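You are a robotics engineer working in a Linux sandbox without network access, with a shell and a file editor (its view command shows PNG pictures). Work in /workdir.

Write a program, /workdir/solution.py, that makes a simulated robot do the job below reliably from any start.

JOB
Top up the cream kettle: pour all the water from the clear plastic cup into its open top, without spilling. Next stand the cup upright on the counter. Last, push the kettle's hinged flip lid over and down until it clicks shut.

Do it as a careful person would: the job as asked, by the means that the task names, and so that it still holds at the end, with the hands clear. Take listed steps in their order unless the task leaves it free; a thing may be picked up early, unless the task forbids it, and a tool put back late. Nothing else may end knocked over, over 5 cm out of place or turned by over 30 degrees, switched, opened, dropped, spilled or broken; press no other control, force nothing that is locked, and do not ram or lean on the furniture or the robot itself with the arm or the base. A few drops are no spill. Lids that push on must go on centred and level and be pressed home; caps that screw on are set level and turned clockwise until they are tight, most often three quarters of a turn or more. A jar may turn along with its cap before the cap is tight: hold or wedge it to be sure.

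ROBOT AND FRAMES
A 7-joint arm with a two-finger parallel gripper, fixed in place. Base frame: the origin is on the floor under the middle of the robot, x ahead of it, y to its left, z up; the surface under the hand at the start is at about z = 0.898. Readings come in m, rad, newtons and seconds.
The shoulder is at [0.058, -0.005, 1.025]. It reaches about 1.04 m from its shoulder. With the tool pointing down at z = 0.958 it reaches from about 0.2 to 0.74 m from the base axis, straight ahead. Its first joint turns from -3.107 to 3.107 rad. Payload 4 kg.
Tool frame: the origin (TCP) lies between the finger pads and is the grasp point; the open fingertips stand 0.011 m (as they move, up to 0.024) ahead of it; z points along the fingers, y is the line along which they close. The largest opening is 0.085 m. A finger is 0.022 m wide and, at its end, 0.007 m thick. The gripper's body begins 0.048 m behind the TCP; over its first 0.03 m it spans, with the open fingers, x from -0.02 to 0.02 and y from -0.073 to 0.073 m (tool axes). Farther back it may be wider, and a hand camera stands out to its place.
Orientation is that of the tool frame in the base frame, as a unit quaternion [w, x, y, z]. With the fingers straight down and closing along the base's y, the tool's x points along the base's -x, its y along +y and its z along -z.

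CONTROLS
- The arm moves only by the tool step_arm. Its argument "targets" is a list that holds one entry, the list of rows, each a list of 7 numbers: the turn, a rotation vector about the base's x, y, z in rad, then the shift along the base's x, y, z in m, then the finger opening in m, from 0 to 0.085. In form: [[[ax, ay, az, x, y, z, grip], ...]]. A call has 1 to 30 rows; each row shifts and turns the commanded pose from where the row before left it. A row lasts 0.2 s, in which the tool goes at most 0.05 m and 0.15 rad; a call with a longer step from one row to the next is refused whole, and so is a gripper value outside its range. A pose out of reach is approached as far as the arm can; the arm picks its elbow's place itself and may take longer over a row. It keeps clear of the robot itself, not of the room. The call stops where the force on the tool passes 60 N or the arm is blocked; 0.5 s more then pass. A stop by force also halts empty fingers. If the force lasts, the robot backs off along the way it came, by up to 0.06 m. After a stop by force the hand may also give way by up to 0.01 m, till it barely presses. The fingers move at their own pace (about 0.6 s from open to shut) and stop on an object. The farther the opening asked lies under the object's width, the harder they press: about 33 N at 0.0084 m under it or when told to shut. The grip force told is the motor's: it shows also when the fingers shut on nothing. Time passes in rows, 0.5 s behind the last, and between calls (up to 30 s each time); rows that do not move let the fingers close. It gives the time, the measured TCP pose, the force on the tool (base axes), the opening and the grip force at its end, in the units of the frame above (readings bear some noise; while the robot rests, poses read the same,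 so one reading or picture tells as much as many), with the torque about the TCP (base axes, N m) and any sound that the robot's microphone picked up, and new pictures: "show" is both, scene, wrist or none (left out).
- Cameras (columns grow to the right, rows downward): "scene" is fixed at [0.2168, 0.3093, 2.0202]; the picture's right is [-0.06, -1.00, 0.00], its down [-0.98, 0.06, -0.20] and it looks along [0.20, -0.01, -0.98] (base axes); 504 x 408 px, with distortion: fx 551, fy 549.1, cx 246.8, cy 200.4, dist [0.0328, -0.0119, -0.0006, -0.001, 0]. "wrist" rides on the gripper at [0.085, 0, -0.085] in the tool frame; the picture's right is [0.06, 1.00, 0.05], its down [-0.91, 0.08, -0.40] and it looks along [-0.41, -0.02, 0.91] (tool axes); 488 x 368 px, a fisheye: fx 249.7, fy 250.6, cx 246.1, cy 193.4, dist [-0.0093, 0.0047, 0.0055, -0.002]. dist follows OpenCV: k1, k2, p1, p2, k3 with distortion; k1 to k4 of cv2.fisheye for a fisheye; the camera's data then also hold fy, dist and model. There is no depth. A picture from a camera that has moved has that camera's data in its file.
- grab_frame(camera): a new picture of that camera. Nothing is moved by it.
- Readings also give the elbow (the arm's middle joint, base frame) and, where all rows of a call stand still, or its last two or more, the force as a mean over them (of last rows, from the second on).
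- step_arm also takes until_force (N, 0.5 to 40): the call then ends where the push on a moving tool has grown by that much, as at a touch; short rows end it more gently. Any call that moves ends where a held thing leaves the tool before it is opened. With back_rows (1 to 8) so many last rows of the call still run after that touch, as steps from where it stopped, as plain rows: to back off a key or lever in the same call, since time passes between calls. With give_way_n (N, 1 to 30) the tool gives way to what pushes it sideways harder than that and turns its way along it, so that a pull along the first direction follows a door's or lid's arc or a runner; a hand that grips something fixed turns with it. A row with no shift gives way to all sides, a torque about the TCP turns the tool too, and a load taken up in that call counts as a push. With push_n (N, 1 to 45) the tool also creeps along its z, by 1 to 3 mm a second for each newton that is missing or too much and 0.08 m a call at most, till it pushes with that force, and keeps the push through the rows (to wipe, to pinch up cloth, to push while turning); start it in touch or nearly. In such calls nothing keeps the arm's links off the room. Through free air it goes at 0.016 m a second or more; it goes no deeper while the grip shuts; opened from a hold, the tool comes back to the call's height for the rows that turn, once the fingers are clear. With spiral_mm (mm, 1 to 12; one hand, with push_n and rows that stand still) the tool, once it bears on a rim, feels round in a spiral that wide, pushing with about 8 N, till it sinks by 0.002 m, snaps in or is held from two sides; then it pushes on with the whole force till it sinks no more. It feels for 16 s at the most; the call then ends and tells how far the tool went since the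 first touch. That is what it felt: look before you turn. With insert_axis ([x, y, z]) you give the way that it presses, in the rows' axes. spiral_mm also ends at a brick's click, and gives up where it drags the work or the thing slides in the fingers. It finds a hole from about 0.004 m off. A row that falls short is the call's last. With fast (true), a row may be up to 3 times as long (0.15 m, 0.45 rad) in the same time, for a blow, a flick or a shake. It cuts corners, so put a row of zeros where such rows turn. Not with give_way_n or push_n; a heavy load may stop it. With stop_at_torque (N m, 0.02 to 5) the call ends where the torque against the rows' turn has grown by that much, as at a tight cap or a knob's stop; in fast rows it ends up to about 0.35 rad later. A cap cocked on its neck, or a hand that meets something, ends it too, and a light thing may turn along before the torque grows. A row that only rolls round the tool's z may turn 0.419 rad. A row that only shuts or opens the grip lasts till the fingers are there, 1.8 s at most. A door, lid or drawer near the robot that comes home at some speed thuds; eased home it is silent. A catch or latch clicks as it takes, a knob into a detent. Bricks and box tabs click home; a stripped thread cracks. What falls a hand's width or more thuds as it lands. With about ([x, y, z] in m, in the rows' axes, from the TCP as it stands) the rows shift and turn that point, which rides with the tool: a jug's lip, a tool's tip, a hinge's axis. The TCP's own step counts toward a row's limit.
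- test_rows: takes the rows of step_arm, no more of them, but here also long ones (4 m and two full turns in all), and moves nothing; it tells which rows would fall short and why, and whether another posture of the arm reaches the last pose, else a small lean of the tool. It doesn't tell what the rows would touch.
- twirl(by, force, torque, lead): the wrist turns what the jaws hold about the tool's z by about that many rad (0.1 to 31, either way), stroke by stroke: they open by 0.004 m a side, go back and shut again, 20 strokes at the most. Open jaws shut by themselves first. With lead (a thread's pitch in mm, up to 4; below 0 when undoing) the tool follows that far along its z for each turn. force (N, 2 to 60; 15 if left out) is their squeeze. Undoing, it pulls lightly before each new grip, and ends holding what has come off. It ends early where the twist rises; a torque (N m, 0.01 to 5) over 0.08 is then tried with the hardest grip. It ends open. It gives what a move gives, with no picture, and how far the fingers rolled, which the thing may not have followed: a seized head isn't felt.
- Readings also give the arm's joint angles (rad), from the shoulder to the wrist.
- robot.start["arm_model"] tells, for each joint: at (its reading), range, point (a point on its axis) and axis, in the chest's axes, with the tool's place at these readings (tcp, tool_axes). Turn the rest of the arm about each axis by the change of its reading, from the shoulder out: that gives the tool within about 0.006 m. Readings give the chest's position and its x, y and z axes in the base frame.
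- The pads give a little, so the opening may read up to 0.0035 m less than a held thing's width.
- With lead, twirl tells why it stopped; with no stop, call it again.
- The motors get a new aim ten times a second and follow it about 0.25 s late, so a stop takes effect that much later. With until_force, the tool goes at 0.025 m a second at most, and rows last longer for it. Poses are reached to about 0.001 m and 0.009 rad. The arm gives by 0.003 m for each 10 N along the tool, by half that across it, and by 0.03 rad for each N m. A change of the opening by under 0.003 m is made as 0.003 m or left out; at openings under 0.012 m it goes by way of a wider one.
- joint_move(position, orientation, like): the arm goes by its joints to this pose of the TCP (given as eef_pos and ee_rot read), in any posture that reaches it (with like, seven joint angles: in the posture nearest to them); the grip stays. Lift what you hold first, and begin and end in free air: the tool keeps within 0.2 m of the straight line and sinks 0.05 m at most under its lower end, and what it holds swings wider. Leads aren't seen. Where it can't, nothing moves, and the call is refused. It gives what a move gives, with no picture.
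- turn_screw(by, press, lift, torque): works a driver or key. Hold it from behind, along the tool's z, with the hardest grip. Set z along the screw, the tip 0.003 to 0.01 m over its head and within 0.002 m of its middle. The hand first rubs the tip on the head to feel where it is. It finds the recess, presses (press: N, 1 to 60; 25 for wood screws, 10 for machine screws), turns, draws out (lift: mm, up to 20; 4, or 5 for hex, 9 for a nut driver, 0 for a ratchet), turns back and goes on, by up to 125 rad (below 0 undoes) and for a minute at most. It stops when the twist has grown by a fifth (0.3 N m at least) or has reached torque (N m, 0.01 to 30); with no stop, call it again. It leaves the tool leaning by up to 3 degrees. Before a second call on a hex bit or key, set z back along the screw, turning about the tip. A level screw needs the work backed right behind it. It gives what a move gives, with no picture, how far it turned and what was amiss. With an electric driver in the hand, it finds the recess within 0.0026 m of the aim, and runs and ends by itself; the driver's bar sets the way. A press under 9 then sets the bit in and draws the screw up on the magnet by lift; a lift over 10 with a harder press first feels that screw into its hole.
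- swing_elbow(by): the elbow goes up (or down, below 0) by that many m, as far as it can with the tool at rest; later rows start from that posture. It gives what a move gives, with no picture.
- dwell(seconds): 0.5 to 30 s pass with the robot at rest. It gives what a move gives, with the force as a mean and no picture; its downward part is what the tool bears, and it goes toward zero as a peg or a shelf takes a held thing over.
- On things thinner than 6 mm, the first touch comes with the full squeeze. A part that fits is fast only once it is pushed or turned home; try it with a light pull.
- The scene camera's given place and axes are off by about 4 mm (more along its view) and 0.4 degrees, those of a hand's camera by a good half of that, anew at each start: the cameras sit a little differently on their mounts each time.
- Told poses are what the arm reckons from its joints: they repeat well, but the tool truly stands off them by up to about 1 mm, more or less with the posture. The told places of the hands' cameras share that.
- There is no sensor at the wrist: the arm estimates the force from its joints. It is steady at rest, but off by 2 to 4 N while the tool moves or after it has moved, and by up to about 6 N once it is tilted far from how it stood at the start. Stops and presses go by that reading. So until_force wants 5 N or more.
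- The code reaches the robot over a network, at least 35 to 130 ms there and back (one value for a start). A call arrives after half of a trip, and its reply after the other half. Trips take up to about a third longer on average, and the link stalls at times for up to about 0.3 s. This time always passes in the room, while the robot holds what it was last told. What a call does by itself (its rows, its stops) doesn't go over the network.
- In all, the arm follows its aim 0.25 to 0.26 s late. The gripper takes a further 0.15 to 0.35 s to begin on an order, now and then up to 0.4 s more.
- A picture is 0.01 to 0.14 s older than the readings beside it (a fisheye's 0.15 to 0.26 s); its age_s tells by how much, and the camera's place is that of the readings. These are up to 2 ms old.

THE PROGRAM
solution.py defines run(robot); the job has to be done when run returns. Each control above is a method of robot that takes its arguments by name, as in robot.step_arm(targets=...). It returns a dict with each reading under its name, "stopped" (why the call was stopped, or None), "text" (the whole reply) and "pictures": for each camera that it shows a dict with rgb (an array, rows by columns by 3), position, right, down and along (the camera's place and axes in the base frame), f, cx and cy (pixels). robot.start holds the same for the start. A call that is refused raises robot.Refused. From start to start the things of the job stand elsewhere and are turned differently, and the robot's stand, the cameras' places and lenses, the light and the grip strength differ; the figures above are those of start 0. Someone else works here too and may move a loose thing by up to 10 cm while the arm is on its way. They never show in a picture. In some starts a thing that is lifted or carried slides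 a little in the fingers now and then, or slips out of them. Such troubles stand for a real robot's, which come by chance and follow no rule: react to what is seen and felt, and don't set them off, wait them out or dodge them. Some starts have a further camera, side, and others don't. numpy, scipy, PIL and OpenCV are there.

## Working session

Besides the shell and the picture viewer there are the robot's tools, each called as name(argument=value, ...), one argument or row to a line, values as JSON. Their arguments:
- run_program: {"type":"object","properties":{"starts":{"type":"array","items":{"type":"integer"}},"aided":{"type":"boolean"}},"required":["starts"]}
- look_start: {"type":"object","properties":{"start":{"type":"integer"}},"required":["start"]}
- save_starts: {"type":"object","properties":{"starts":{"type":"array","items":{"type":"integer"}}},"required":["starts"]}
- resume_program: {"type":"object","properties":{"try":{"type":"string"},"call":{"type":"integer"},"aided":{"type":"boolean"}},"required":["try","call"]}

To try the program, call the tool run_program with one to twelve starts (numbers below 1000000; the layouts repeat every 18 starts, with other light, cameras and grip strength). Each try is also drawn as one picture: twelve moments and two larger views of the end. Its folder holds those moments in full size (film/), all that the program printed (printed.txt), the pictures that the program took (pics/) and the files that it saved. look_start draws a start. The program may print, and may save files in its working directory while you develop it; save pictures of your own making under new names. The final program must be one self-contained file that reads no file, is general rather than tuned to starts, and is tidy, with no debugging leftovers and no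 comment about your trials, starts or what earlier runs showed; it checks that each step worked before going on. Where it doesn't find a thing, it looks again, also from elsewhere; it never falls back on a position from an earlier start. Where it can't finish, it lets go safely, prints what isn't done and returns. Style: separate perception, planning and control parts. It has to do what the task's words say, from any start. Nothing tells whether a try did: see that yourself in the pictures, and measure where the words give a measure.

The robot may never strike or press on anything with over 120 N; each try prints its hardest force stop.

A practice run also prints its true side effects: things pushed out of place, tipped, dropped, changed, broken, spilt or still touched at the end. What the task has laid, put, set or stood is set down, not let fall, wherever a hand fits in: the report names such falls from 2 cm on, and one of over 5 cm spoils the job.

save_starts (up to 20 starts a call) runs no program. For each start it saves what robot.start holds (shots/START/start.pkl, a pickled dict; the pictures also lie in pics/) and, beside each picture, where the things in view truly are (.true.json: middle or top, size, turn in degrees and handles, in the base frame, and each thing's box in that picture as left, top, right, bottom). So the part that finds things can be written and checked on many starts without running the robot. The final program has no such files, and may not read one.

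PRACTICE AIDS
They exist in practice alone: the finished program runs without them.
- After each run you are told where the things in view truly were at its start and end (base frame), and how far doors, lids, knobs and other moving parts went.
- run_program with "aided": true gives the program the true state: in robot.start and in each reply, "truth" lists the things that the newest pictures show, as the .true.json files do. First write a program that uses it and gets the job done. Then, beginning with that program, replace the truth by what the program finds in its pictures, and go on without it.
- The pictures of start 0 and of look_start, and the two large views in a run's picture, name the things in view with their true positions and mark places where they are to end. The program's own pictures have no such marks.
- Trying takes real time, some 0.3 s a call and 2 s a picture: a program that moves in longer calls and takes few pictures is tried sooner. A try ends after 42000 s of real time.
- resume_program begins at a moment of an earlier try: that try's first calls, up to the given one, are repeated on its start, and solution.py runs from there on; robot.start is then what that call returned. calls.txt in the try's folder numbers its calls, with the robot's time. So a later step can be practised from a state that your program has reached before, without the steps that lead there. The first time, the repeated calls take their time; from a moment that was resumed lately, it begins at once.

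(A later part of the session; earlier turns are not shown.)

View /workdir/runs/012_start141/film.png

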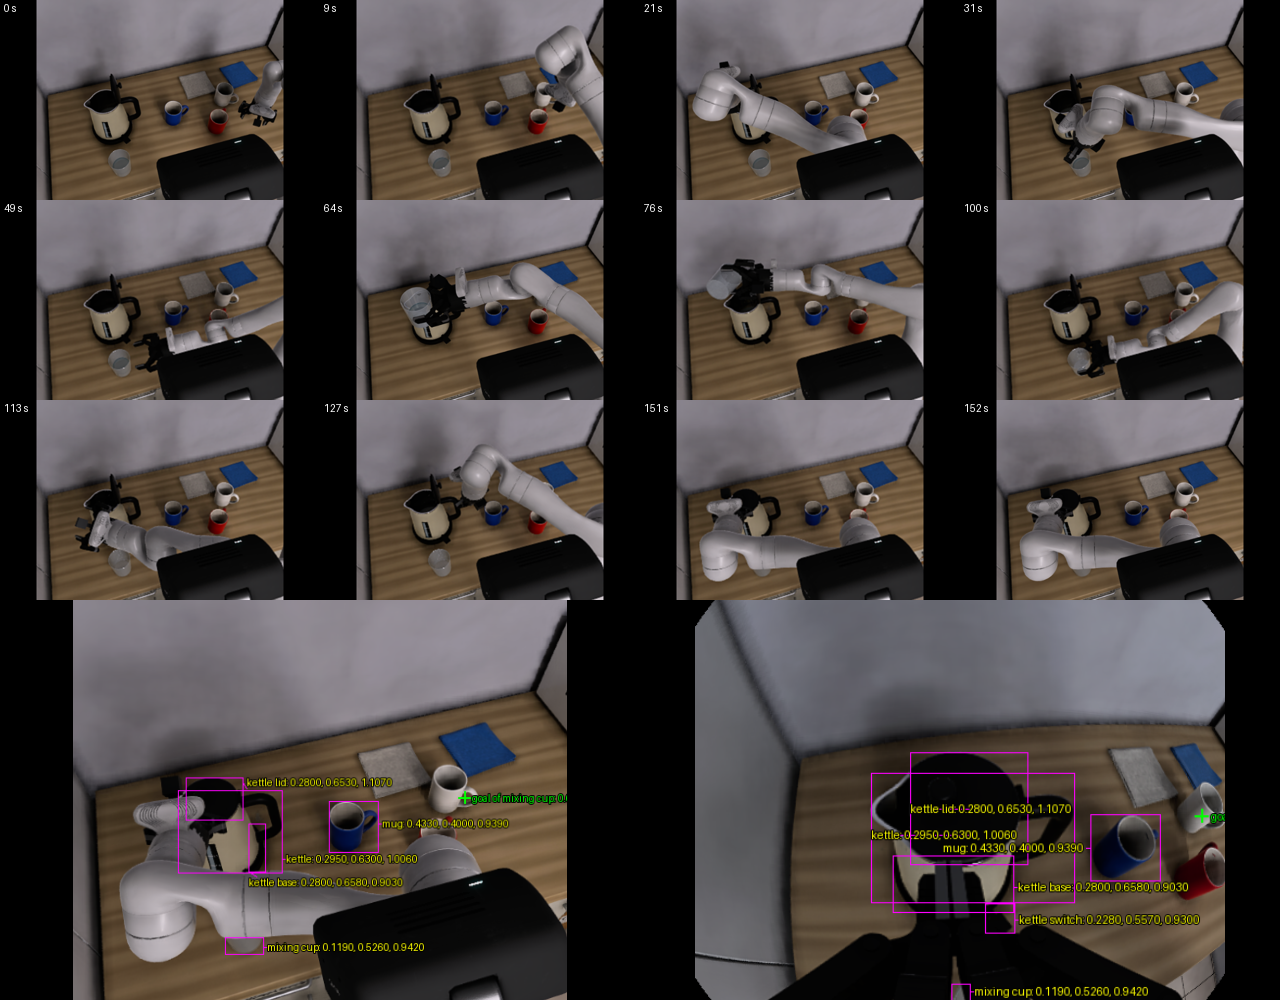

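run_program(
  starts=[2016,2017,2018,2019,2020,2021,2022,2023,2024,2025,2026,2027],
)

```text
start 2016: the program ran to its end; ended at 161 s after 90 calls; force stops 0; side effects: none; picture: runs/013_start2016/film.png
truly, at the start (base frame, m): mixing cup middle [0.316, 0.204, 0.948], turned 153.0 degrees; kettle middle [0.501, 0.445, 1.012], turned -83.0 degrees; break counter top [0.568, -0.125, 0.898], turned -84.0 degrees; kettle lid middle [0.504, 0.423, 1.171], turned to 82.0 degrees (shut 0.0, open 82.0); mug middle [0.461, 0.17, 0.946], turned -41.0 degrees; mug middle [0.404, -0.064, 0.946], turned -49.0 degrees; mug middle [0.555, -0.149, 0.946], turned -108.0 degrees; tea towel middle [0.691, 0.029, 0.901], its own corners [[0.607, 0.097, 0.899], [0.607, 0.091, 0.901], [0.611, 0.092, 0.903], [0.615, 0.095, 0.905]], 27% lying open; kettle switch middle [0.408, 0.409, 0.936], turned to 0.0 degrees (shut 0.0, open 14.0); kettle base middle [0.496, 0.471, 0.91], turned -72.0 degrees; tea towel middle [0.718, -0.209, 0.901], its own corners [[0.628, -0.149, 0.899], [0.629, -0.156, 0.901], [0.632, -0.154, 0.903], [0.636, -0.151, 0.905]], 27% lying open
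truly, at the end (base frame, m): mixing cup middle [0.317, 0.204, 0.948], turned 153.0 degrees; kettle middle [0.501, 0.445, 1.012], turned -82.0 degrees; break counter top [0.568, -0.125, 0.898], turned -84.0 degrees; kettle lid middle [0.498, 0.473, 1.113], turned to -0.0 degrees (shut 0.0, open 82.0); kettle switch middle [0.408, 0.409, 0.936], turned to 0.0 degrees (shut 0.0, open 14.0); kettle base middle [0.496, 0.471, 0.91], turned -72.0 degrees; mug middle [0.461, 0.17, 0.946], turned -41.0 degrees
truly, parts that move: kettle lid turns from 0 (shut) to 82 (open) degrees: 82 at the start, -0 to 82 on the way, -0 at the end; kettle switch turns from 0 (shut) to 14 (open) degrees: 0 at the start, 0 to 0 on the way, 0 at the end; spare glove drawer slides from 0 (shut) to 376 (open) mm: 0 at the start, 0 to 0 on the way, 0 at the end
undone []

start 2017: the program ran to its end; ended at 154 s after 87 calls; force stops 0; side effects: none; picture: runs/013_start2017/film.png
truly, at the start (base frame, m): mixing cup middle [0.401, 0.304, 0.943], turned -133.0 degrees; kettle middle [0.606, 0.361, 1.007], turned -110.0 degrees; break counter top [0.569, -0.213, 0.893], turned -94.0 degrees; kettle lid middle [0.599, 0.34, 1.165], turned to 82.0 degrees (shut 0.0, open 82.0); mug middle [0.506, 0.017, 0.94], turned -69.0 degrees; mug middle [0.401, -0.22, 0.94], turned -29.0 degrees; mug middle [0.491, -0.325, 0.94], turned -142.0 degrees; tea towel middle [0.718, -0.084, 0.896], its own corners [[0.648, -0.002, 0.894], [0.647, -0.008, 0.895], [0.651, -0.008, 0.897], [0.655, -0.005, 0.899]], 27% lying open; kettle switch middle [0.507, 0.372, 0.931], turned to 0.0 degrees (shut 0.0, open 14.0)
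truly, at the end (base frame, m): mixing cup middle [0.402, 0.304, 0.943], turned -133.0 degrees; kettle middle [0.606, 0.361, 1.007], turned -110.0 degrees; break counter top [0.569, -0.213, 0.893], turned -94.0 degrees; kettle lid middle [0.617, 0.387, 1.107], turned to -0.0 degrees (shut 0.0, open 82.0); kettle switch middle [0.507, 0.372, 0.931], turned to 0.0 degrees (shut 0.0, open 14.0); kettle base middle [0.621, 0.389, 0.904], turned -102.0 degrees; mug middle [0.506, 0.017, 0.94], turned -69.0 degrees
truly, parts that move: kettle lid turns from 0 (shut) to 82 (open) degrees: 82 at the start, -0 to 82 on the way, -0 at the end; kettle switch turns from 0 (shut) to 14 (open) degrees: 0 at the start, 0 to 0 on the way, 0 at the end; spare glove drawer slides from 0 (shut) to 376 (open) mm: 0 at the start, 0 to 0 on the way, 0 at the end; towel drawer slides from 0 (shut) to 376 (open) mm: 0 at the start, 0 to 0 on the way, 0 at the end
undone []

start 2018: the program ran to its end; ended at 162 s after 92 calls; force stops 0; side effects: none; picture: runs/013_start2018/film.png
truly, at the start (base frame, m): mixing cup middle [0.373, 0.111, 0.951], turned 40.0 degrees; kettle middle [0.552, 0.372, 1.015], turned -116.0 degrees; break counter top [0.553, -0.201, 0.901], turned -90.0 degrees; kettle lid middle [0.543, 0.352, 1.173], turned to 82.0 degrees (shut 0.0, open 82.0); mug middle [0.48, -0.095, 0.948], turned -134.0 degrees; mug middle [0.415, -0.223, 0.948], turned -112.0 degrees; tea towel middle [0.694, -0.062, 0.903], its own corners [[0.618, 0.015, 0.902], [0.617, 0.009, 0.903], [0.621, 0.009, 0.905], [0.625, 0.012, 0.907]], 27% lying open; mug middle [0.549, -0.318, 0.948], turned -86.0 degrees; kettle switch middle [0.454, 0.392, 0.939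], turned to 0.0 degrees (shut 0.0, open 14.0)
truly, at the end (base frame, m): mixing cup middle [0.372, 0.111, 0.951], turned 37.0 degrees; kettle middle [0.552, 0.372, 1.015], turned -116.0 degrees; break counter top [0.553, -0.201, 0.901], turned -90.0 degrees; kettle lid middle [0.564, 0.397, 1.115], turned to -0.0 degrees (shut 0.0, open 82.0); kettle switch middle [0.454, 0.392, 0.939], turned to 0.0 degrees (shut 0.0, open 14.0); kettle base middle [0.567, 0.403, 0.912], turned -107.0 degrees
truly, parts that move: kettle lid turns from 0 (shut) to 82 (open) degrees: 82 at the start, -0 to 82 on the way, -0 at the end; kettle switch turns from 0 (shut) to 14 (open) degrees: 0 at the start, 0 to 0 on the way, 0 at the end; spare glove drawer slides from 0 (shut) to 376 (open) mm: 0 at the start, 0 to 0 on the way, 0 at the end
Setback: the arm's way is blocked
undone []

start 2019: the program ran to its end; ended at 158 s after 87 calls; force stops 0; side effects: none; picture: runs/013_start2019/film.png
truly, at the start (base frame, m): mixing cup middle [0.367, 0.419, 0.95], turned -19.0 degrees; kettle middle [0.56, 0.442, 1.014], turned -75.0 degrees; break counter top [0.589, -0.12, 0.9], turned -86.0 degrees; kettle lid middle [0.566, 0.422, 1.172], turned to 82.0 degrees (shut 0.0, open 82.0); mug middle [0.408, -0.122, 0.947], turned -126.0 degrees; mug middle [0.511, -0.25, 0.947], turned -82.0 degrees; mug middle [0.537, 0.131, 0.947], turned -153.0 degrees; tea towel middle [0.735, -0.21, 0.902], its own corners [[0.648, -0.146, 0.9], [0.648, -0.153, 0.902], [0.652, -0.151, 0.904], [0.656, -0.148, 0.906]], 27% lying open; tea towel middle [0.719, 0.029, 0.902], its own corners [[0.638, 0.101, 0.9], [0.637, 0.094, 0.902], [0.641, 0.095, 0.904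], [0.645, 0.098, 0.906]], 27% lying open
truly, at the end (base frame, m): mixing cup middle [0.367, 0.419, 0.95], turned -19.0 degrees; kettle middle [0.56, 0.442, 1.014], turned -75.0 degrees; break counter top [0.589, -0.12, 0.9], turned -86.0 degrees; kettle lid middle [0.553, 0.47, 1.114], turned to -0.0 degrees (shut 0.0, open 82.0); kettle switch middle [0.473, 0.394, 0.938], turned to 0.0 degrees (shut 0.0, open 14.0); kettle base middle [0.549, 0.478, 0.911], turned -81.0 degrees; mug middle [0.537, 0.131, 0.947], turned -153.0 degrees
truly, parts that move: kettle lid turns from 0 (shut) to 82 (open) degrees: 82 at the start, -0 to 82 on the way, -0 at the end; kettle switch turns from 0 (shut) to 14 (open) degrees: 0 at the start, 0 to 0 on the way, 0 at the end; spare glove drawer slides from 0 (shut) to 376 (open) mm: 0 at the start, 0 to 0 on the way, 0 at the end; towel drawer slides from 0 (shut) to 376 (open) mm: 0 at the start, 0 to 0 on the way, 0 at the end
undone []

start 2020: the program ran to its end; ended at 158 s after 85 calls; force stops 0; side effects: none; picture: runs/013_start2020/film.png
truly, at the start (base frame, m): mixing cup middle [0.339, 0.234, 0.95], turned -107.0 degrees; kettle middle [0.588, 0.326, 1.014], turned -95.0 degrees; break counter top [0.52, -0.233, 0.9], turned -96.0 degrees; kettle lid middle [0.587, 0.304, 1.173], turned to 81.8 degrees (shut 0.0, open 82.0); mug middle [0.404, 0.058, 0.948], turned -71.0 degrees; mug middle [0.35, -0.123, 0.948], turned -127.0 degrees; mug middle [0.466, -0.312, 0.948], turned -112.0 degrees; kettle switch middle [0.49, 0.31, 0.938], turned to 0.0 degrees (shut 0.0, open 14.0); tea towel middle [0.673, -0.107, 0.903], its own corners [[0.605, -0.023, 0.901], [0.604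, -0.03, 0.903], [0.608, -0.029, 0.904], [0.612, -0.027, 0.907]], 27% lying open
truly, at the end (base frame, m): mixing cup middle [0.34, 0.234, 0.95], turned -108.0 degrees; kettle middle [0.588, 0.326, 1.014], turned -95.0 degrees; break counter top [0.52, -0.233, 0.9], turned -96.0 degrees; kettle lid middle [0.591, 0.354, 1.115], turned to -0.0 degrees (shut 0.0, open 82.0); kettle switch middle [0.49, 0.31, 0.938], turned to 0.0 degrees (shut 0.0, open 14.0); kettle base middle [0.592, 0.362, 0.912], turned -94.0 degrees; mug middle [0.404, 0.058, 0.948], turned -71.0 degrees
truly, parts that move: kettle lid turns from 0 (shut) to 82 (open) degrees: 81.8 at the start, -0 to 81.8 on the way, -0 at the end; kettle switch turns from 0 (shut) to 14 (open) degrees: 0 at the start, 0 to 0 on the way, 0 at the end; spare glove drawer slides from 0 (shut) to 376 (open) mm: 0 at the start, 0 to 0 on the way, 0 at the end
undone []

start 2021: the program ran to its end; ended at 125 s after 76 calls; force stops 0; side effects: none; picture: runs/013_start2021/film.png
truly, at the start (base frame, m): mixing cup middle [0.387, 0.036, 0.943], turned -109.0 degrees; kettle middle [0.649, -0.045, 1.007], turned -134.0 degrees; break counter top [0.279, -0.487, 0.893], turned -130.0 degrees; kettle lid middle [0.634, -0.062, 1.166], turned to 81.9 degrees (shut 0.0, open 82.0); kettle switch middle [0.563, 0.005, 0.931], turned to 0.0 degrees (shut 0.0, open 14.0); mug middle [0.301, -0.287, 0.941], turned -139.0 degrees; kettle base middle [0.673, -0.028, 0.905], turned -139.0 degrees
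truly, at the end (base frame, m): mixing cup middle [0.388, 0.037, 0.943], turned -108.0 degrees; kettle middle [0.649, -0.046, 1.007], turned -135.0 degrees; break counter top [0.279, -0.487, 0.893], turned -130.0 degrees; kettle lid middle [0.634, -0.061, 1.166], turned to 81.9 degrees (shut 0.0, open 82.0); kettle switch middle [0.563, 0.005, 0.931], turned to 0.0 degrees (shut 0.0, open 14.0); spare glove drawer middle [0.576, 0.022, 0.732], slid to 0.0 (shut 0.0, open 0.376); kettle base middle [0.673, -0.028, 0.905], turned -139.0 degrees; mug middle [0.301, -0.287, 0.941], turned -139.0 degrees
truly, parts that move: kettle lid turns from 0 (shut) to 82 (open) degrees: 81.9 at the start, 81.9 to 81.9 on the way, 81.9 at the end; kettle switch turns from 0 (shut) to 14 (open) degrees: 0 at the start, 0 to 0 on the way, 0 at the end; spare glove drawer slides from 0 (shut) to 376 (open) mm: 0 at the start, 0 to 0 on the way, 0 at the end
Setback: the arm stopped: a pose was out of reach
Setback: the arm stopped: a pose was out of reach
Setback: the arm stopped: a pose was out of reach
Setback: the arm stopped: a pose was out of reach
Setback: the arm stopped: a pose was out of reach
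Setback: the arm stopped: a pose was out of reach
Setback: the arm stopped: a pose was out of reach
undone ['standing the emptied cup on the counter', 'clicking the lid shut']

start 2022: the program ran to its end; ended at 156 s after 84 calls; force stops 0; side effects: none; picture: runs/013_start2022/film.png
truly, at the start (base frame, m): mixing cup middle [0.358, 0.238, 0.947], turned 2.0 degrees; kettle middle [0.601, 0.314, 1.01], turned -93.0 degrees; break counter top [0.533, -0.262, 0.897], turned -96.0 degrees; kettle lid middle [0.6, 0.292, 1.169], turned to 82.0 degrees (shut 0.0, open 82.0); mug middle [0.447, -0.074, 0.944], turned -122.0 degrees; mug middle [0.345, -0.236, 0.944], turned -97.0 degrees; kettle switch middle [0.503, 0.295, 0.934], turned to 0.0 degrees (shut 0.0, open 14.0); tea towel middle [0.688, -0.139, 0.899], its own corners [[0.621, -0.054, 0.897], [0.62, -0.06, 0.899], [0.624, -0.06, 0.901], [0.628, -0.058, 0.903]], 27% lying open
truly, at the end (base frame, m): mixing cup middle [0.358, 0.238, 0.947], turned 3.0 degrees; kettle middle [0.601, 0.314, 1.01], turned -93.0 degrees; break counter top [0.533, -0.262, 0.897], turned -96.0 degrees; kettle lid middle [0.603, 0.342, 1.111], turned to -0.0 degrees (shut 0.0, open 82.0); kettle switch middle [0.503, 0.295, 0.934], turned to 0.0 degrees (shut 0.0, open 14.0); kettle base middle [0.604, 0.351, 0.908], turned -87.0 degrees
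truly, parts that move: kettle lid turns from 0 (shut) to 82 (open) degrees: 82 at the start, -0 to 82 on the way, -0 at the end; kettle switch turns from 0 (shut) to 14 (open) degrees: 0 at the start, 0 to 0 on the way, 0 at the end; spare glove drawer slides from 0 (shut) to 376 (open) mm: 0 at the start, 0 to 0 on the way, 0 at the end
undone []

start 2023: the program ran to its end; ended at 165 s after 91 calls; force stops 0; side effects: none; picture: runs/013_start2023/film.png
truly, at the start (base frame, m): mixing cup middle [0.347, 0.172, 0.954], turned -18.0 degrees; kettle middle [0.56, 0.372, 1.017], turned -100.0 degrees; break counter top [0.579, -0.197, 0.904], turned -88.0 degrees; kettle lid middle [0.556, 0.35, 1.176], turned to 82.0 degrees (shut 0.0, open 82.0); mug middle [0.467, 0.006, 0.951], turned -135.0 degrees; mug middle [0.444, -0.152, 0.951], turned -133.0 degrees; kettle switch middle [0.46, 0.366, 0.942], turned to 0.0 degrees (shut 0.0, open 14.0); tea towel middle [0.713, -0.051, 0.906], its own corners [[0.634, 0.022, 0.904], [0.634, 0.016, 0.906], [0.638, 0.017, 0.908], [0.642, 0.02, 0.91]], 27% lying open; mug middle [0.49, -0.378, 0.951], turned -47.0 degrees
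truly, at the end (base frame, m): mixing cup middle [0.347, 0.172, 0.954], turned -30.0 degrees; kettle middle [0.56, 0.372, 1.017], turned -100.0 degrees; break counter top [0.579, -0.197, 0.904], turned -88.0 degrees; kettle lid middle [0.565, 0.4, 1.118], turned to -0.0 degrees (shut 0.0, open 82.0); kettle switch middle [0.46, 0.366, 0.942], turned to 0.0 degrees (shut 0.0, open 14.0); kettle base middle [0.565, 0.405, 0.915], turned -84.0 degrees
truly, parts that move: kettle lid turns from 0 (shut) to 82 (open) degrees: 82 at the start, 0 to 82 on the way, -0 at the end; kettle switch turns from 0 (shut) to 14 (open) degrees: 0 at the start, 0 to 0 on the way, 0 at the end
undone []

start 2024: the program ran to its end; ended at 179 s after 95 calls; force stops 0; side effects: none; picture: runs/013_start2024/film.png
truly, at the start (base frame, m): mixing cup middle [0.342, 0.12, 0.941], turned -40.0 degrees; kettle middle [0.548, 0.381, 1.005], turned -103.0 degrees; break counter top [0.566, -0.185, 0.891], turned -87.0 degrees; kettle lid middle [0.544, 0.359, 1.164], turned to 82.0 degrees (shut 0.0, open 82.0); mug middle [0.419, -0.02, 0.939], turned -70.0 degrees; mug middle [0.527, 0.13, 0.939], turned -123.0 degrees; mug middle [0.491, -0.24, 0.939], turned -130.0 degrees; tea towel middle [0.699, -0.038, 0.894], its own corners [[0.619, 0.035, 0.892], [0.619, 0.028, 0.894], [0.623, 0.029, 0.896], [0.626, 0.032, 0.898]], 27% lying open; kettle switch middle [0.449, 0.379, 0.929], turned to 0.0 degrees (shut 0.0, open 14.0)
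truly, at the end (base frame, m): mixing cup middle [0.343, 0.119, 0.941], turned -40.0 degrees; kettle middle [0.548, 0.381, 1.005], turned -103.0 degrees; break counter top [0.566, -0.185, 0.891], turned -87.0 degrees; kettle lid middle [0.555, 0.408, 1.106], turned to -0.0 degrees (shut 0.0, open 82.0); kettle switch middle [0.449, 0.379, 0.929], turned to 0.0 degrees (shut 0.0, open 14.0); kettle base middle [0.559, 0.414, 0.903], turned -95.0 degrees; mug middle [0.527, 0.13, 0.939], turned -123.0 degrees
truly, parts that move: kettle lid turns from 0 (shut) to 82 (open) degrees: 82 at the start, -0 to 82 on the way, -0 at the end; kettle switch turns from 0 (shut) to 14 (open) degrees: 0 at the start, 0 to 0 on the way, 0 at the end
Setback: the arm's way is blocked
undone []

start 2025: the program ran to its end; ended at 183 s after 101 calls; force stops 0; side effects: none; picture: runs/013_start2025/film.png
truly, at the start (base frame, m): mixing cup middle [0.341, 0.101, 0.952], turned -109.0 degrees; kettle middle [0.551, 0.361, 1.016], turned -109.0 degrees; break counter top [0.549, -0.202, 0.902], turned -90.0 degrees; kettle lid middle [0.544, 0.34, 1.175], turned to 82.0 degrees (shut 0.0, open 82.0); mug middle [0.496, -0.179, 0.95], turned -66.0 degrees; tea towel middle [0.689, -0.062, 0.905], its own corners [[0.613, 0.015, 0.903], [0.612, 0.008, 0.905], [0.616, 0.009, 0.907], [0.62, 0.012, 0.909]], 27% lying open; mug middle [0.466, -0.344, 0.95], turned -79.0 degrees; kettle switch middle [0.452, 0.369, 0.94], turned to 0.0 degrees (shut 0.0, open 14.0)
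truly, at the end (base frame, m): mixing cup middle [0.341, 0.101, 0.952], turned -117.0 degrees; kettle middle [0.551, 0.361, 1.016], turned -109.0 degrees; break counter top [0.549, -0.202, 0.902], turned -90.0 degrees; kettle lid middle [0.56, 0.387, 1.117], turned to -0.0 degrees (shut 0.0, open 82.0); kettle switch middle [0.452, 0.369, 0.94], turned to 0.0 degrees (shut 0.0, open 14.0); kettle base middle [0.557, 0.392, 0.914], turned -92.0 degrees
truly, parts that move: kettle lid turns from 0 (shut) to 82 (open) degrees: 82 at the start, -0 to 82 on the way, -0 at the end; kettle switch turns from 0 (shut) to 14 (open) degrees: 0 at the start, 0 to 0 on the way, 0 at the end; spare glove drawer slides from 0 (shut) to 376 (open) mm: 0 at the start, 0 to 0 on the way, 0 at the end
undone []

start 2026: the program ran to its end; ended at 165 s after 95 calls; force stops 0; side effects: none; picture: runs/013_start2026/film.png
truly, at the start (base frame, m): mixing cup middle [0.512, 0.068, 0.946], turned 178.0 degrees; kettle middle [0.548, 0.405, 1.01], turned -86.0 degrees; break counter top [0.549, -0.163, 0.896], turned -88.0 degrees; kettle lid middle [0.551, 0.383, 1.169], turned to 82.0 degrees (shut 0.0, open 82.0); mug middle [0.428, -0.114, 0.944], turned -146.0 degrees; mug middle [0.379, -0.233, 0.944], turned -118.0 degrees; tea towel middle [0.683, -0.017, 0.899], its own corners [[0.604, 0.057, 0.897], [0.603, 0.05, 0.899], [0.607, 0.051, 0.901], [0.611, 0.054, 0.903]], 27% lying open; kettle switch middle [0.454, 0.374, 0.934], turned to 0.0 degrees (shut 0.0, open 14.0); mug middle [0.522, -0.33, 0.944], turned -64.0 degrees
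truly, at the end (base frame, m): mixing cup middle [0.512, 0.068, 0.946], turned 179.0 degrees; kettle middle [0.548, 0.405, 1.01], turned -86.0 degrees; break counter top [0.549, -0.163, 0.896], turned -88.0 degrees; kettle lid middle [0.547, 0.433, 1.111], turned to -0.0 degrees (shut 0.0, open 82.0); kettle switch middle [0.454, 0.374, 0.934], turned to 0.0 degrees (shut 0.0, open 14.0); kettle base middle [0.547, 0.435, 0.908], turned -102.0 degrees
truly, parts that move: kettle lid turns from 0 (shut) to 82 (open) degrees: 82 at the start, -0 to 82 on the way, -0 at the end; kettle switch turns from 0 (shut) to 14 (open) degrees: 0 at the start, 0 to 0 on the way, 0 at the end
undone []

start 2027: the program ran to its end; ended at 175 s after 91 calls; force stops 0; side effects: none; picture: runs/013_start2027/film.png
truly, at the start (base frame, m): mixing cup middle [0.358, 0.181, 0.949], turned 54.0 degrees; kettle middle [0.58, 0.304, 1.013], turned -78.0 degrees; kettle lid middle [0.585, 0.283, 1.171], turned to 82.0 degrees (shut 0.0, open 82.0); mug middle [0.493, -0.032, 0.946], turned -150.0 degrees; mug middle [0.352, -0.21, 0.946], turned -145.0 degrees; mug middle [0.472, -0.262, 0.946], turned -89.0 degrees; kettle switch middle [0.49, 0.261, 0.937], turned to 0.0 degrees (shut 0.0, open 14.0); tea towel middle [0.671, -0.138, 0.902], its own corners [[0.603, -0.054, 0.9], [0.601, -0.061, 0.902], [0.605, -0.061, 0.903], [0.61, -0.058, 0.905]], 27% lying open; kettle base middle [0.575, 0.33, 0.91], turned -81.0 degrees
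truly, at the end (base frame, m): mixing cup middle [0.359, 0.18, 0.949], turned 57.0 degrees; kettle middle [0.58, 0.304, 1.013], turned -78.0 degrees; break counter top [0.519, -0.264, 0.899], turned -95.0 degrees; kettle lid middle [0.575, 0.332, 1.114], turned to -0.0 degrees (shut 0.0, open 82.0); kettle switch middle [0.49, 0.261, 0.937], turned to 0.0 degrees (shut 0.0, open 14.0); kettle base middle [0.575, 0.33, 0.91], turned -81.0 degrees; mug middle [0.493, -0.032, 0.946], turned -150.0 degrees
truly, parts that move: kettle lid turns from 0 (shut) to 82 (open) degrees: 82 at the start, -0 to 82 on the way, -0 at the end; kettle switch turns from 0 (shut) to 14 (open) degrees: 0 at the start, 0 to 0 on the way, 0 at the end; spare glove drawer slides from 0 (shut) to 376 (open) mm: 0 at the start, 0 to 0 on the way, 0 at the end
undone []
```

```bash
cd /workdir/dev && grep -v PIC ../runs/013_start2021/trace.txt | cut -c1-230 | tail -n +8; for s in 2018 2024; do echo == $s; grep -v PIC ../runs/013_start$s/trace.txt | awk '{print $1,$2,$3,$4,$5,$12}' | grep -B3 -A6 -m1 -E "withdraw" ; done
```

```text
14 locate_cup joint 21.6 [0.2832,-0.2166,1.1712] f [-0.3,0.4,-1.0] g 0.0851 0.1 q [-0.42,0.04,0.07,1.46,0.3,1.74,-0.36]  
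15 locate_cup joint 24.4 [0.1315,-0.2515,1.0795] f [-1.7,0.1,-0.8] g 0.0851 0.1 q [-1.17,0.11,-0.07,1.69,0.17,1.65,0.33]  
16 locate_cup joint 27.1 [0.2945,-0.6055,1.1847] f [-1.3,0.1,0.7] g 0.0851 0.1 q [-0.98,0.5,0.46,0.9,-0.28,1.3,0.12]  
20 locate_cup joint 29.2 [0.369,-0.6128,1.1846] f [-2.2,1.0,0.8] g 0.0851 0.0 q [-0.92,0.62,0.48,0.7,-0.34,1.39,0.11]  
24 locate_cup joint 32.8 [0.5016,-0.2277,1.231] f [-2.3,-1.2,-0.9] g 0.0851 0.1 q [-0.27,0.12,0.28,1.25,-0.09,1.31,-0.04]  
25 locate_cup joint 35.3 [0.3568,0.0439,1.185] f [0.6,1.3,0.6] g 0.0851 0.1 q [0.45,-0.39,0.14,1.82,0.16,1.23,-0.22]  
29 take_cup joint 46.8 [0.4087,0.1287,1.143] f [-0.4,1.8,-2.1] g 0.0851 0.0 q [0.47,-0.34,0.2,2.04,-0.17,0.76,0.01]  
30 take_cup joint 48.9 [0.4578,0.1298,1.1138] f [1.8,1.2,-0.7] g 0.0851 0.1 q [0.5,-0.28,0.28,2.27,-0.48,0.27,0.24]  
31 take_cup joint 52.0 [0.5244,0.1643,1.0826] f [0.6,1.7,-0.2] g 0.0851 0.0 q [0.75,0.01,0.18,2.36,-0.92,-0.48,0.29]  
32 take_cup joint 54.9 [0.4899,0.1013,1.082] f [0.4,-1.4,-1.2] g 0.0851 0.0 q [1.12,0.3,0.21,2.44,-1.38,-1.23,0.36]  
33 take_cup joint 58.1 [0.3414,0.0911,1.0548] f [1.4,-2.4,-0.3] g 0.0851 0.1 q [1.41,0.5,0.13,2.21,-2.21,-1.6,0.39]  
35 take_cup step_ 60.9 [0.3428,0.0898,1.0044] f [0.4,-2.3,0.6] g 0.0851 0.0 q [1.4,0.64,0.12,2.24,-2.22,-1.49,0.26]  
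37 take_cup step_ 63.6 [0.3418,0.091,0.954] f [0.9,-1.9,0.4] g 0.0851 0.1 q [1.39,0.79,0.11,2.24,-2.22,-1.4,0.14]  
39 take_cup step_ 65.5 [0.3634,0.0641,0.9537] f [-0.6,-0.9,-0.6] g 0.0851 0.1 q [1.34,0.79,0.15,2.31,-2.12,-1.33,0.1]  
41 take_cup step_ 67.4 [0.3875,0.0373,0.9524] f [0.1,-1.8,-0.1] g 0.0851 0.1 q [1.26,0.8,0.19,2.35,-2.01,-1.27,0.06]  
43 take_cup step_ 69.1 [0.3873,0.0375,0.9526] f [0.9,-1.1,1.0] g 0.0796 19.3 q [1.26,0.79,0.19,2.35,-2.01,-1.27,0.06]  {'mean force': [0.49,-1.42,0.69]}
44 take_cup step_ 70.1 [0.3873,0.0373,0.9683] f [0.3,-2.5,-3.3] g 0.0796 19.4 q [1.26,0.74,0.2,2.35,-2.02,-1.3,0.11]  
45 grips_cup step_ 71.5 [0.3874,0.0373,0.9679] f [0.2,-2.5,-3.2] g 0.0796 24.7 q [1.26,0.74,0.2,2.35,-2.02,-1.3,0.11]  {'mean force': [0.31,-2.49,-3.25]}
47 bring_to_kettle step_ 73.3 [0.3874,0.037,1.0874] f [0.5,-1.7,-3.3] g 0.0796 24.7 q [1.28,0.37,0.22,2.28,-2.03,-1.54,0.48]  
49 plan_delivery test_ None None f None g None None q []  {'every row is in reach': ''}
50 bring_to_kettle step_ 78.1 [0.5046,0.0372,1.3135] f [1.3,-1.9,-2.8] g 0.0796 24.1 q [1.11,-0.01,0.28,1.84,-1.71,-1.45,1.32]  
54 bring_to_kettle step_ 82.5 [0.6792,0.0355,1.2387] f [1.1,-0.1,-2.6] g 0.0796 25.0 q [0.86,0.21,0.56,1.87,-1.31,-0.65,0.98]  
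55 bring_to_kettle step_ 85.0 [0.6812,0.0506,1.2422] f [-0.1,-0.9,-2.1] g 0.0796 24.9 q [0.8,0.15,0.53,1.82,-1.5,-0.47,0.71]  
57 pour step_ 90.6 [0.6779,0.0219,1.2441] f [1.4,0.5,-2.6] g 0.0796 23.7 q [-0.68,0.13,-0.66,1.93,0.58,-0.3,-2.39]  
58 pour dwell 94.2 [0.6783,0.0211,1.2437] f [1.2,0.0,-2.1] g 0.0796 23.5 q [-0.68,0.13,-0.66,1.93,0.58,-0.3,-2.38]  {'mean force': [1.25,-0.01,-2.11]}
59 pour step_ 99.4 [0.6789,0.036,1.239] f [1.2,-0.7,-1.0] g 0.0796 23.9 q [1.44,0.6,1.61,1.89,-0.69,-0.07,0.06]  
60 pour dwell 101.9 [0.6788,0.0355,1.2387] f [1.9,-0.9,-0.8] g 0.0796 23.9 q [1.44,0.6,1.61,1.89,-0.69,-0.08,0.06]  {'mean force': [1.84,-0.86,-0.85]}
62 put_cup_down step_ 108.7 [0.3956,0.0357,1.1023] f [1.1,-3.8,0.7] g 0.0796 23.5 q [1.86,1.59,2.23,2.29,-0.63,0.73,-0.43]  
63 put_cup_down step_ 109.5 [0.3872,0.0364,1.087] f [2.5,-1.4,-0.5] g 0.0796 24.1 q [1.88,1.64,2.21,2.31,-0.64,0.76,-0.46]  
65 put_cup_down step_ 113.6 [0.388,0.0364,1.0026] f [2.0,-0.9,-3.1] g 0.0796 23.4 q [1.89,1.9,2.08,2.37,-0.85,0.86,-0.51]  
67 put_cup_down step_ 115.8 [0.3867,0.037,0.9646] f [0.5,-0.7,0.0] g 0.0796 24.0 q [1.9,2.05,2.06,2.38,-0.96,0.97,-0.49]  
68 touch_down step_ 118.4 [0.3868,0.0376,0.9527] f [1.0,-2.2,1.8] g 0.0796 24.3 q [1.9,2.1,2.06,2.37,-0.98,1.01,-0.5] stopped in row 10: the force on the tool changed by as much as was asked; the commanded pose now lies on the row
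69 let_go step_ 119.9 [0.3868,0.0376,0.9527] f [1.1,-2.0,1.7] g 0.0851 0.0 q [1.9,2.1,2.06,2.37,-0.98,1.01,-0.5]  {'mean force': [1.01,-2.06,1.71]}
70 let_go step_ 120.7 [0.386,0.0388,0.953] f [1.4,-3.1,-0.4] g 0.0851 0.0 q [1.9,2.1,2.06,2.37,-0.98,1.02,-0.5]  {'out of reach,approached as far as the arm can': "row 1 (row 1: the arm would meet the robot's body; short by 0.008 
71 withdraw step_ 121.5 [0.3853,0.0401,0.9529] f [1.4,-3.9,2.0] g 0.0851 0.1 q [1.91,2.1,2.06,2.37,-0.97,1.02,-0.51]  {'out of reach,approached as far as the arm can': "row 1 (row 1: the arm would meet the robot's body; short by 0
72 withdraw step_ 122.3 [0.3841,0.0412,0.953] f [1.1,-3.7,-0.8] g 0.0851 0.1 q [1.91,2.1,2.06,2.37,-0.97,1.03,-0.51]  {'out of reach,approached as far as the arm can': "row 1 (row 1: the arm would meet the robot's body; short by 0
73 withdraw step_ 123.0 [0.383,0.0412,0.9529] f [0.7,-1.9,-0.3] g 0.0851 0.0 q [1.92,2.1,2.07,2.37,-0.96,1.03,-0.51]  {'out of reach,approached as far as the arm can': "row 1 (row 1: the arm would meet the robot's body; short by 0
74 withdraw step_ 123.8 [0.3831,0.0412,0.9529] f [0.7,-1.9,-0.3] g 0.0851 0.1 q [1.91,2.1,2.06,2.37,-0.96,1.03,-0.51]  {'out of reach,approached as far as the arm can': "row 1 (row 1: the arm would meet the robot's body; short by 
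75 withdraw step_ 124.6 [0.3831,0.0412,0.9529] f [0.7,-1.9,-0.3] g 0.0851 0.1 q [1.91,2.1,2.06,2.37,-0.96,1.03,-0.51]  {'out of reach,approached as far as the arm can': "row 1 (row 1: the arm would meet the robot's body; short by 
76 withdraw step_ 125.4 [0.3831,0.0412,0.9529] f [0.7,-1.8,-0.3] g 0.0851 0.0 q [1.91,2.1,2.06,2.37,-0.96,1.03,-0.51]  {'out of reach,approached as far as the arm can': "row 1 (row 1: the arm would meet the robot's body; short by 
== 2018
== 2024
```

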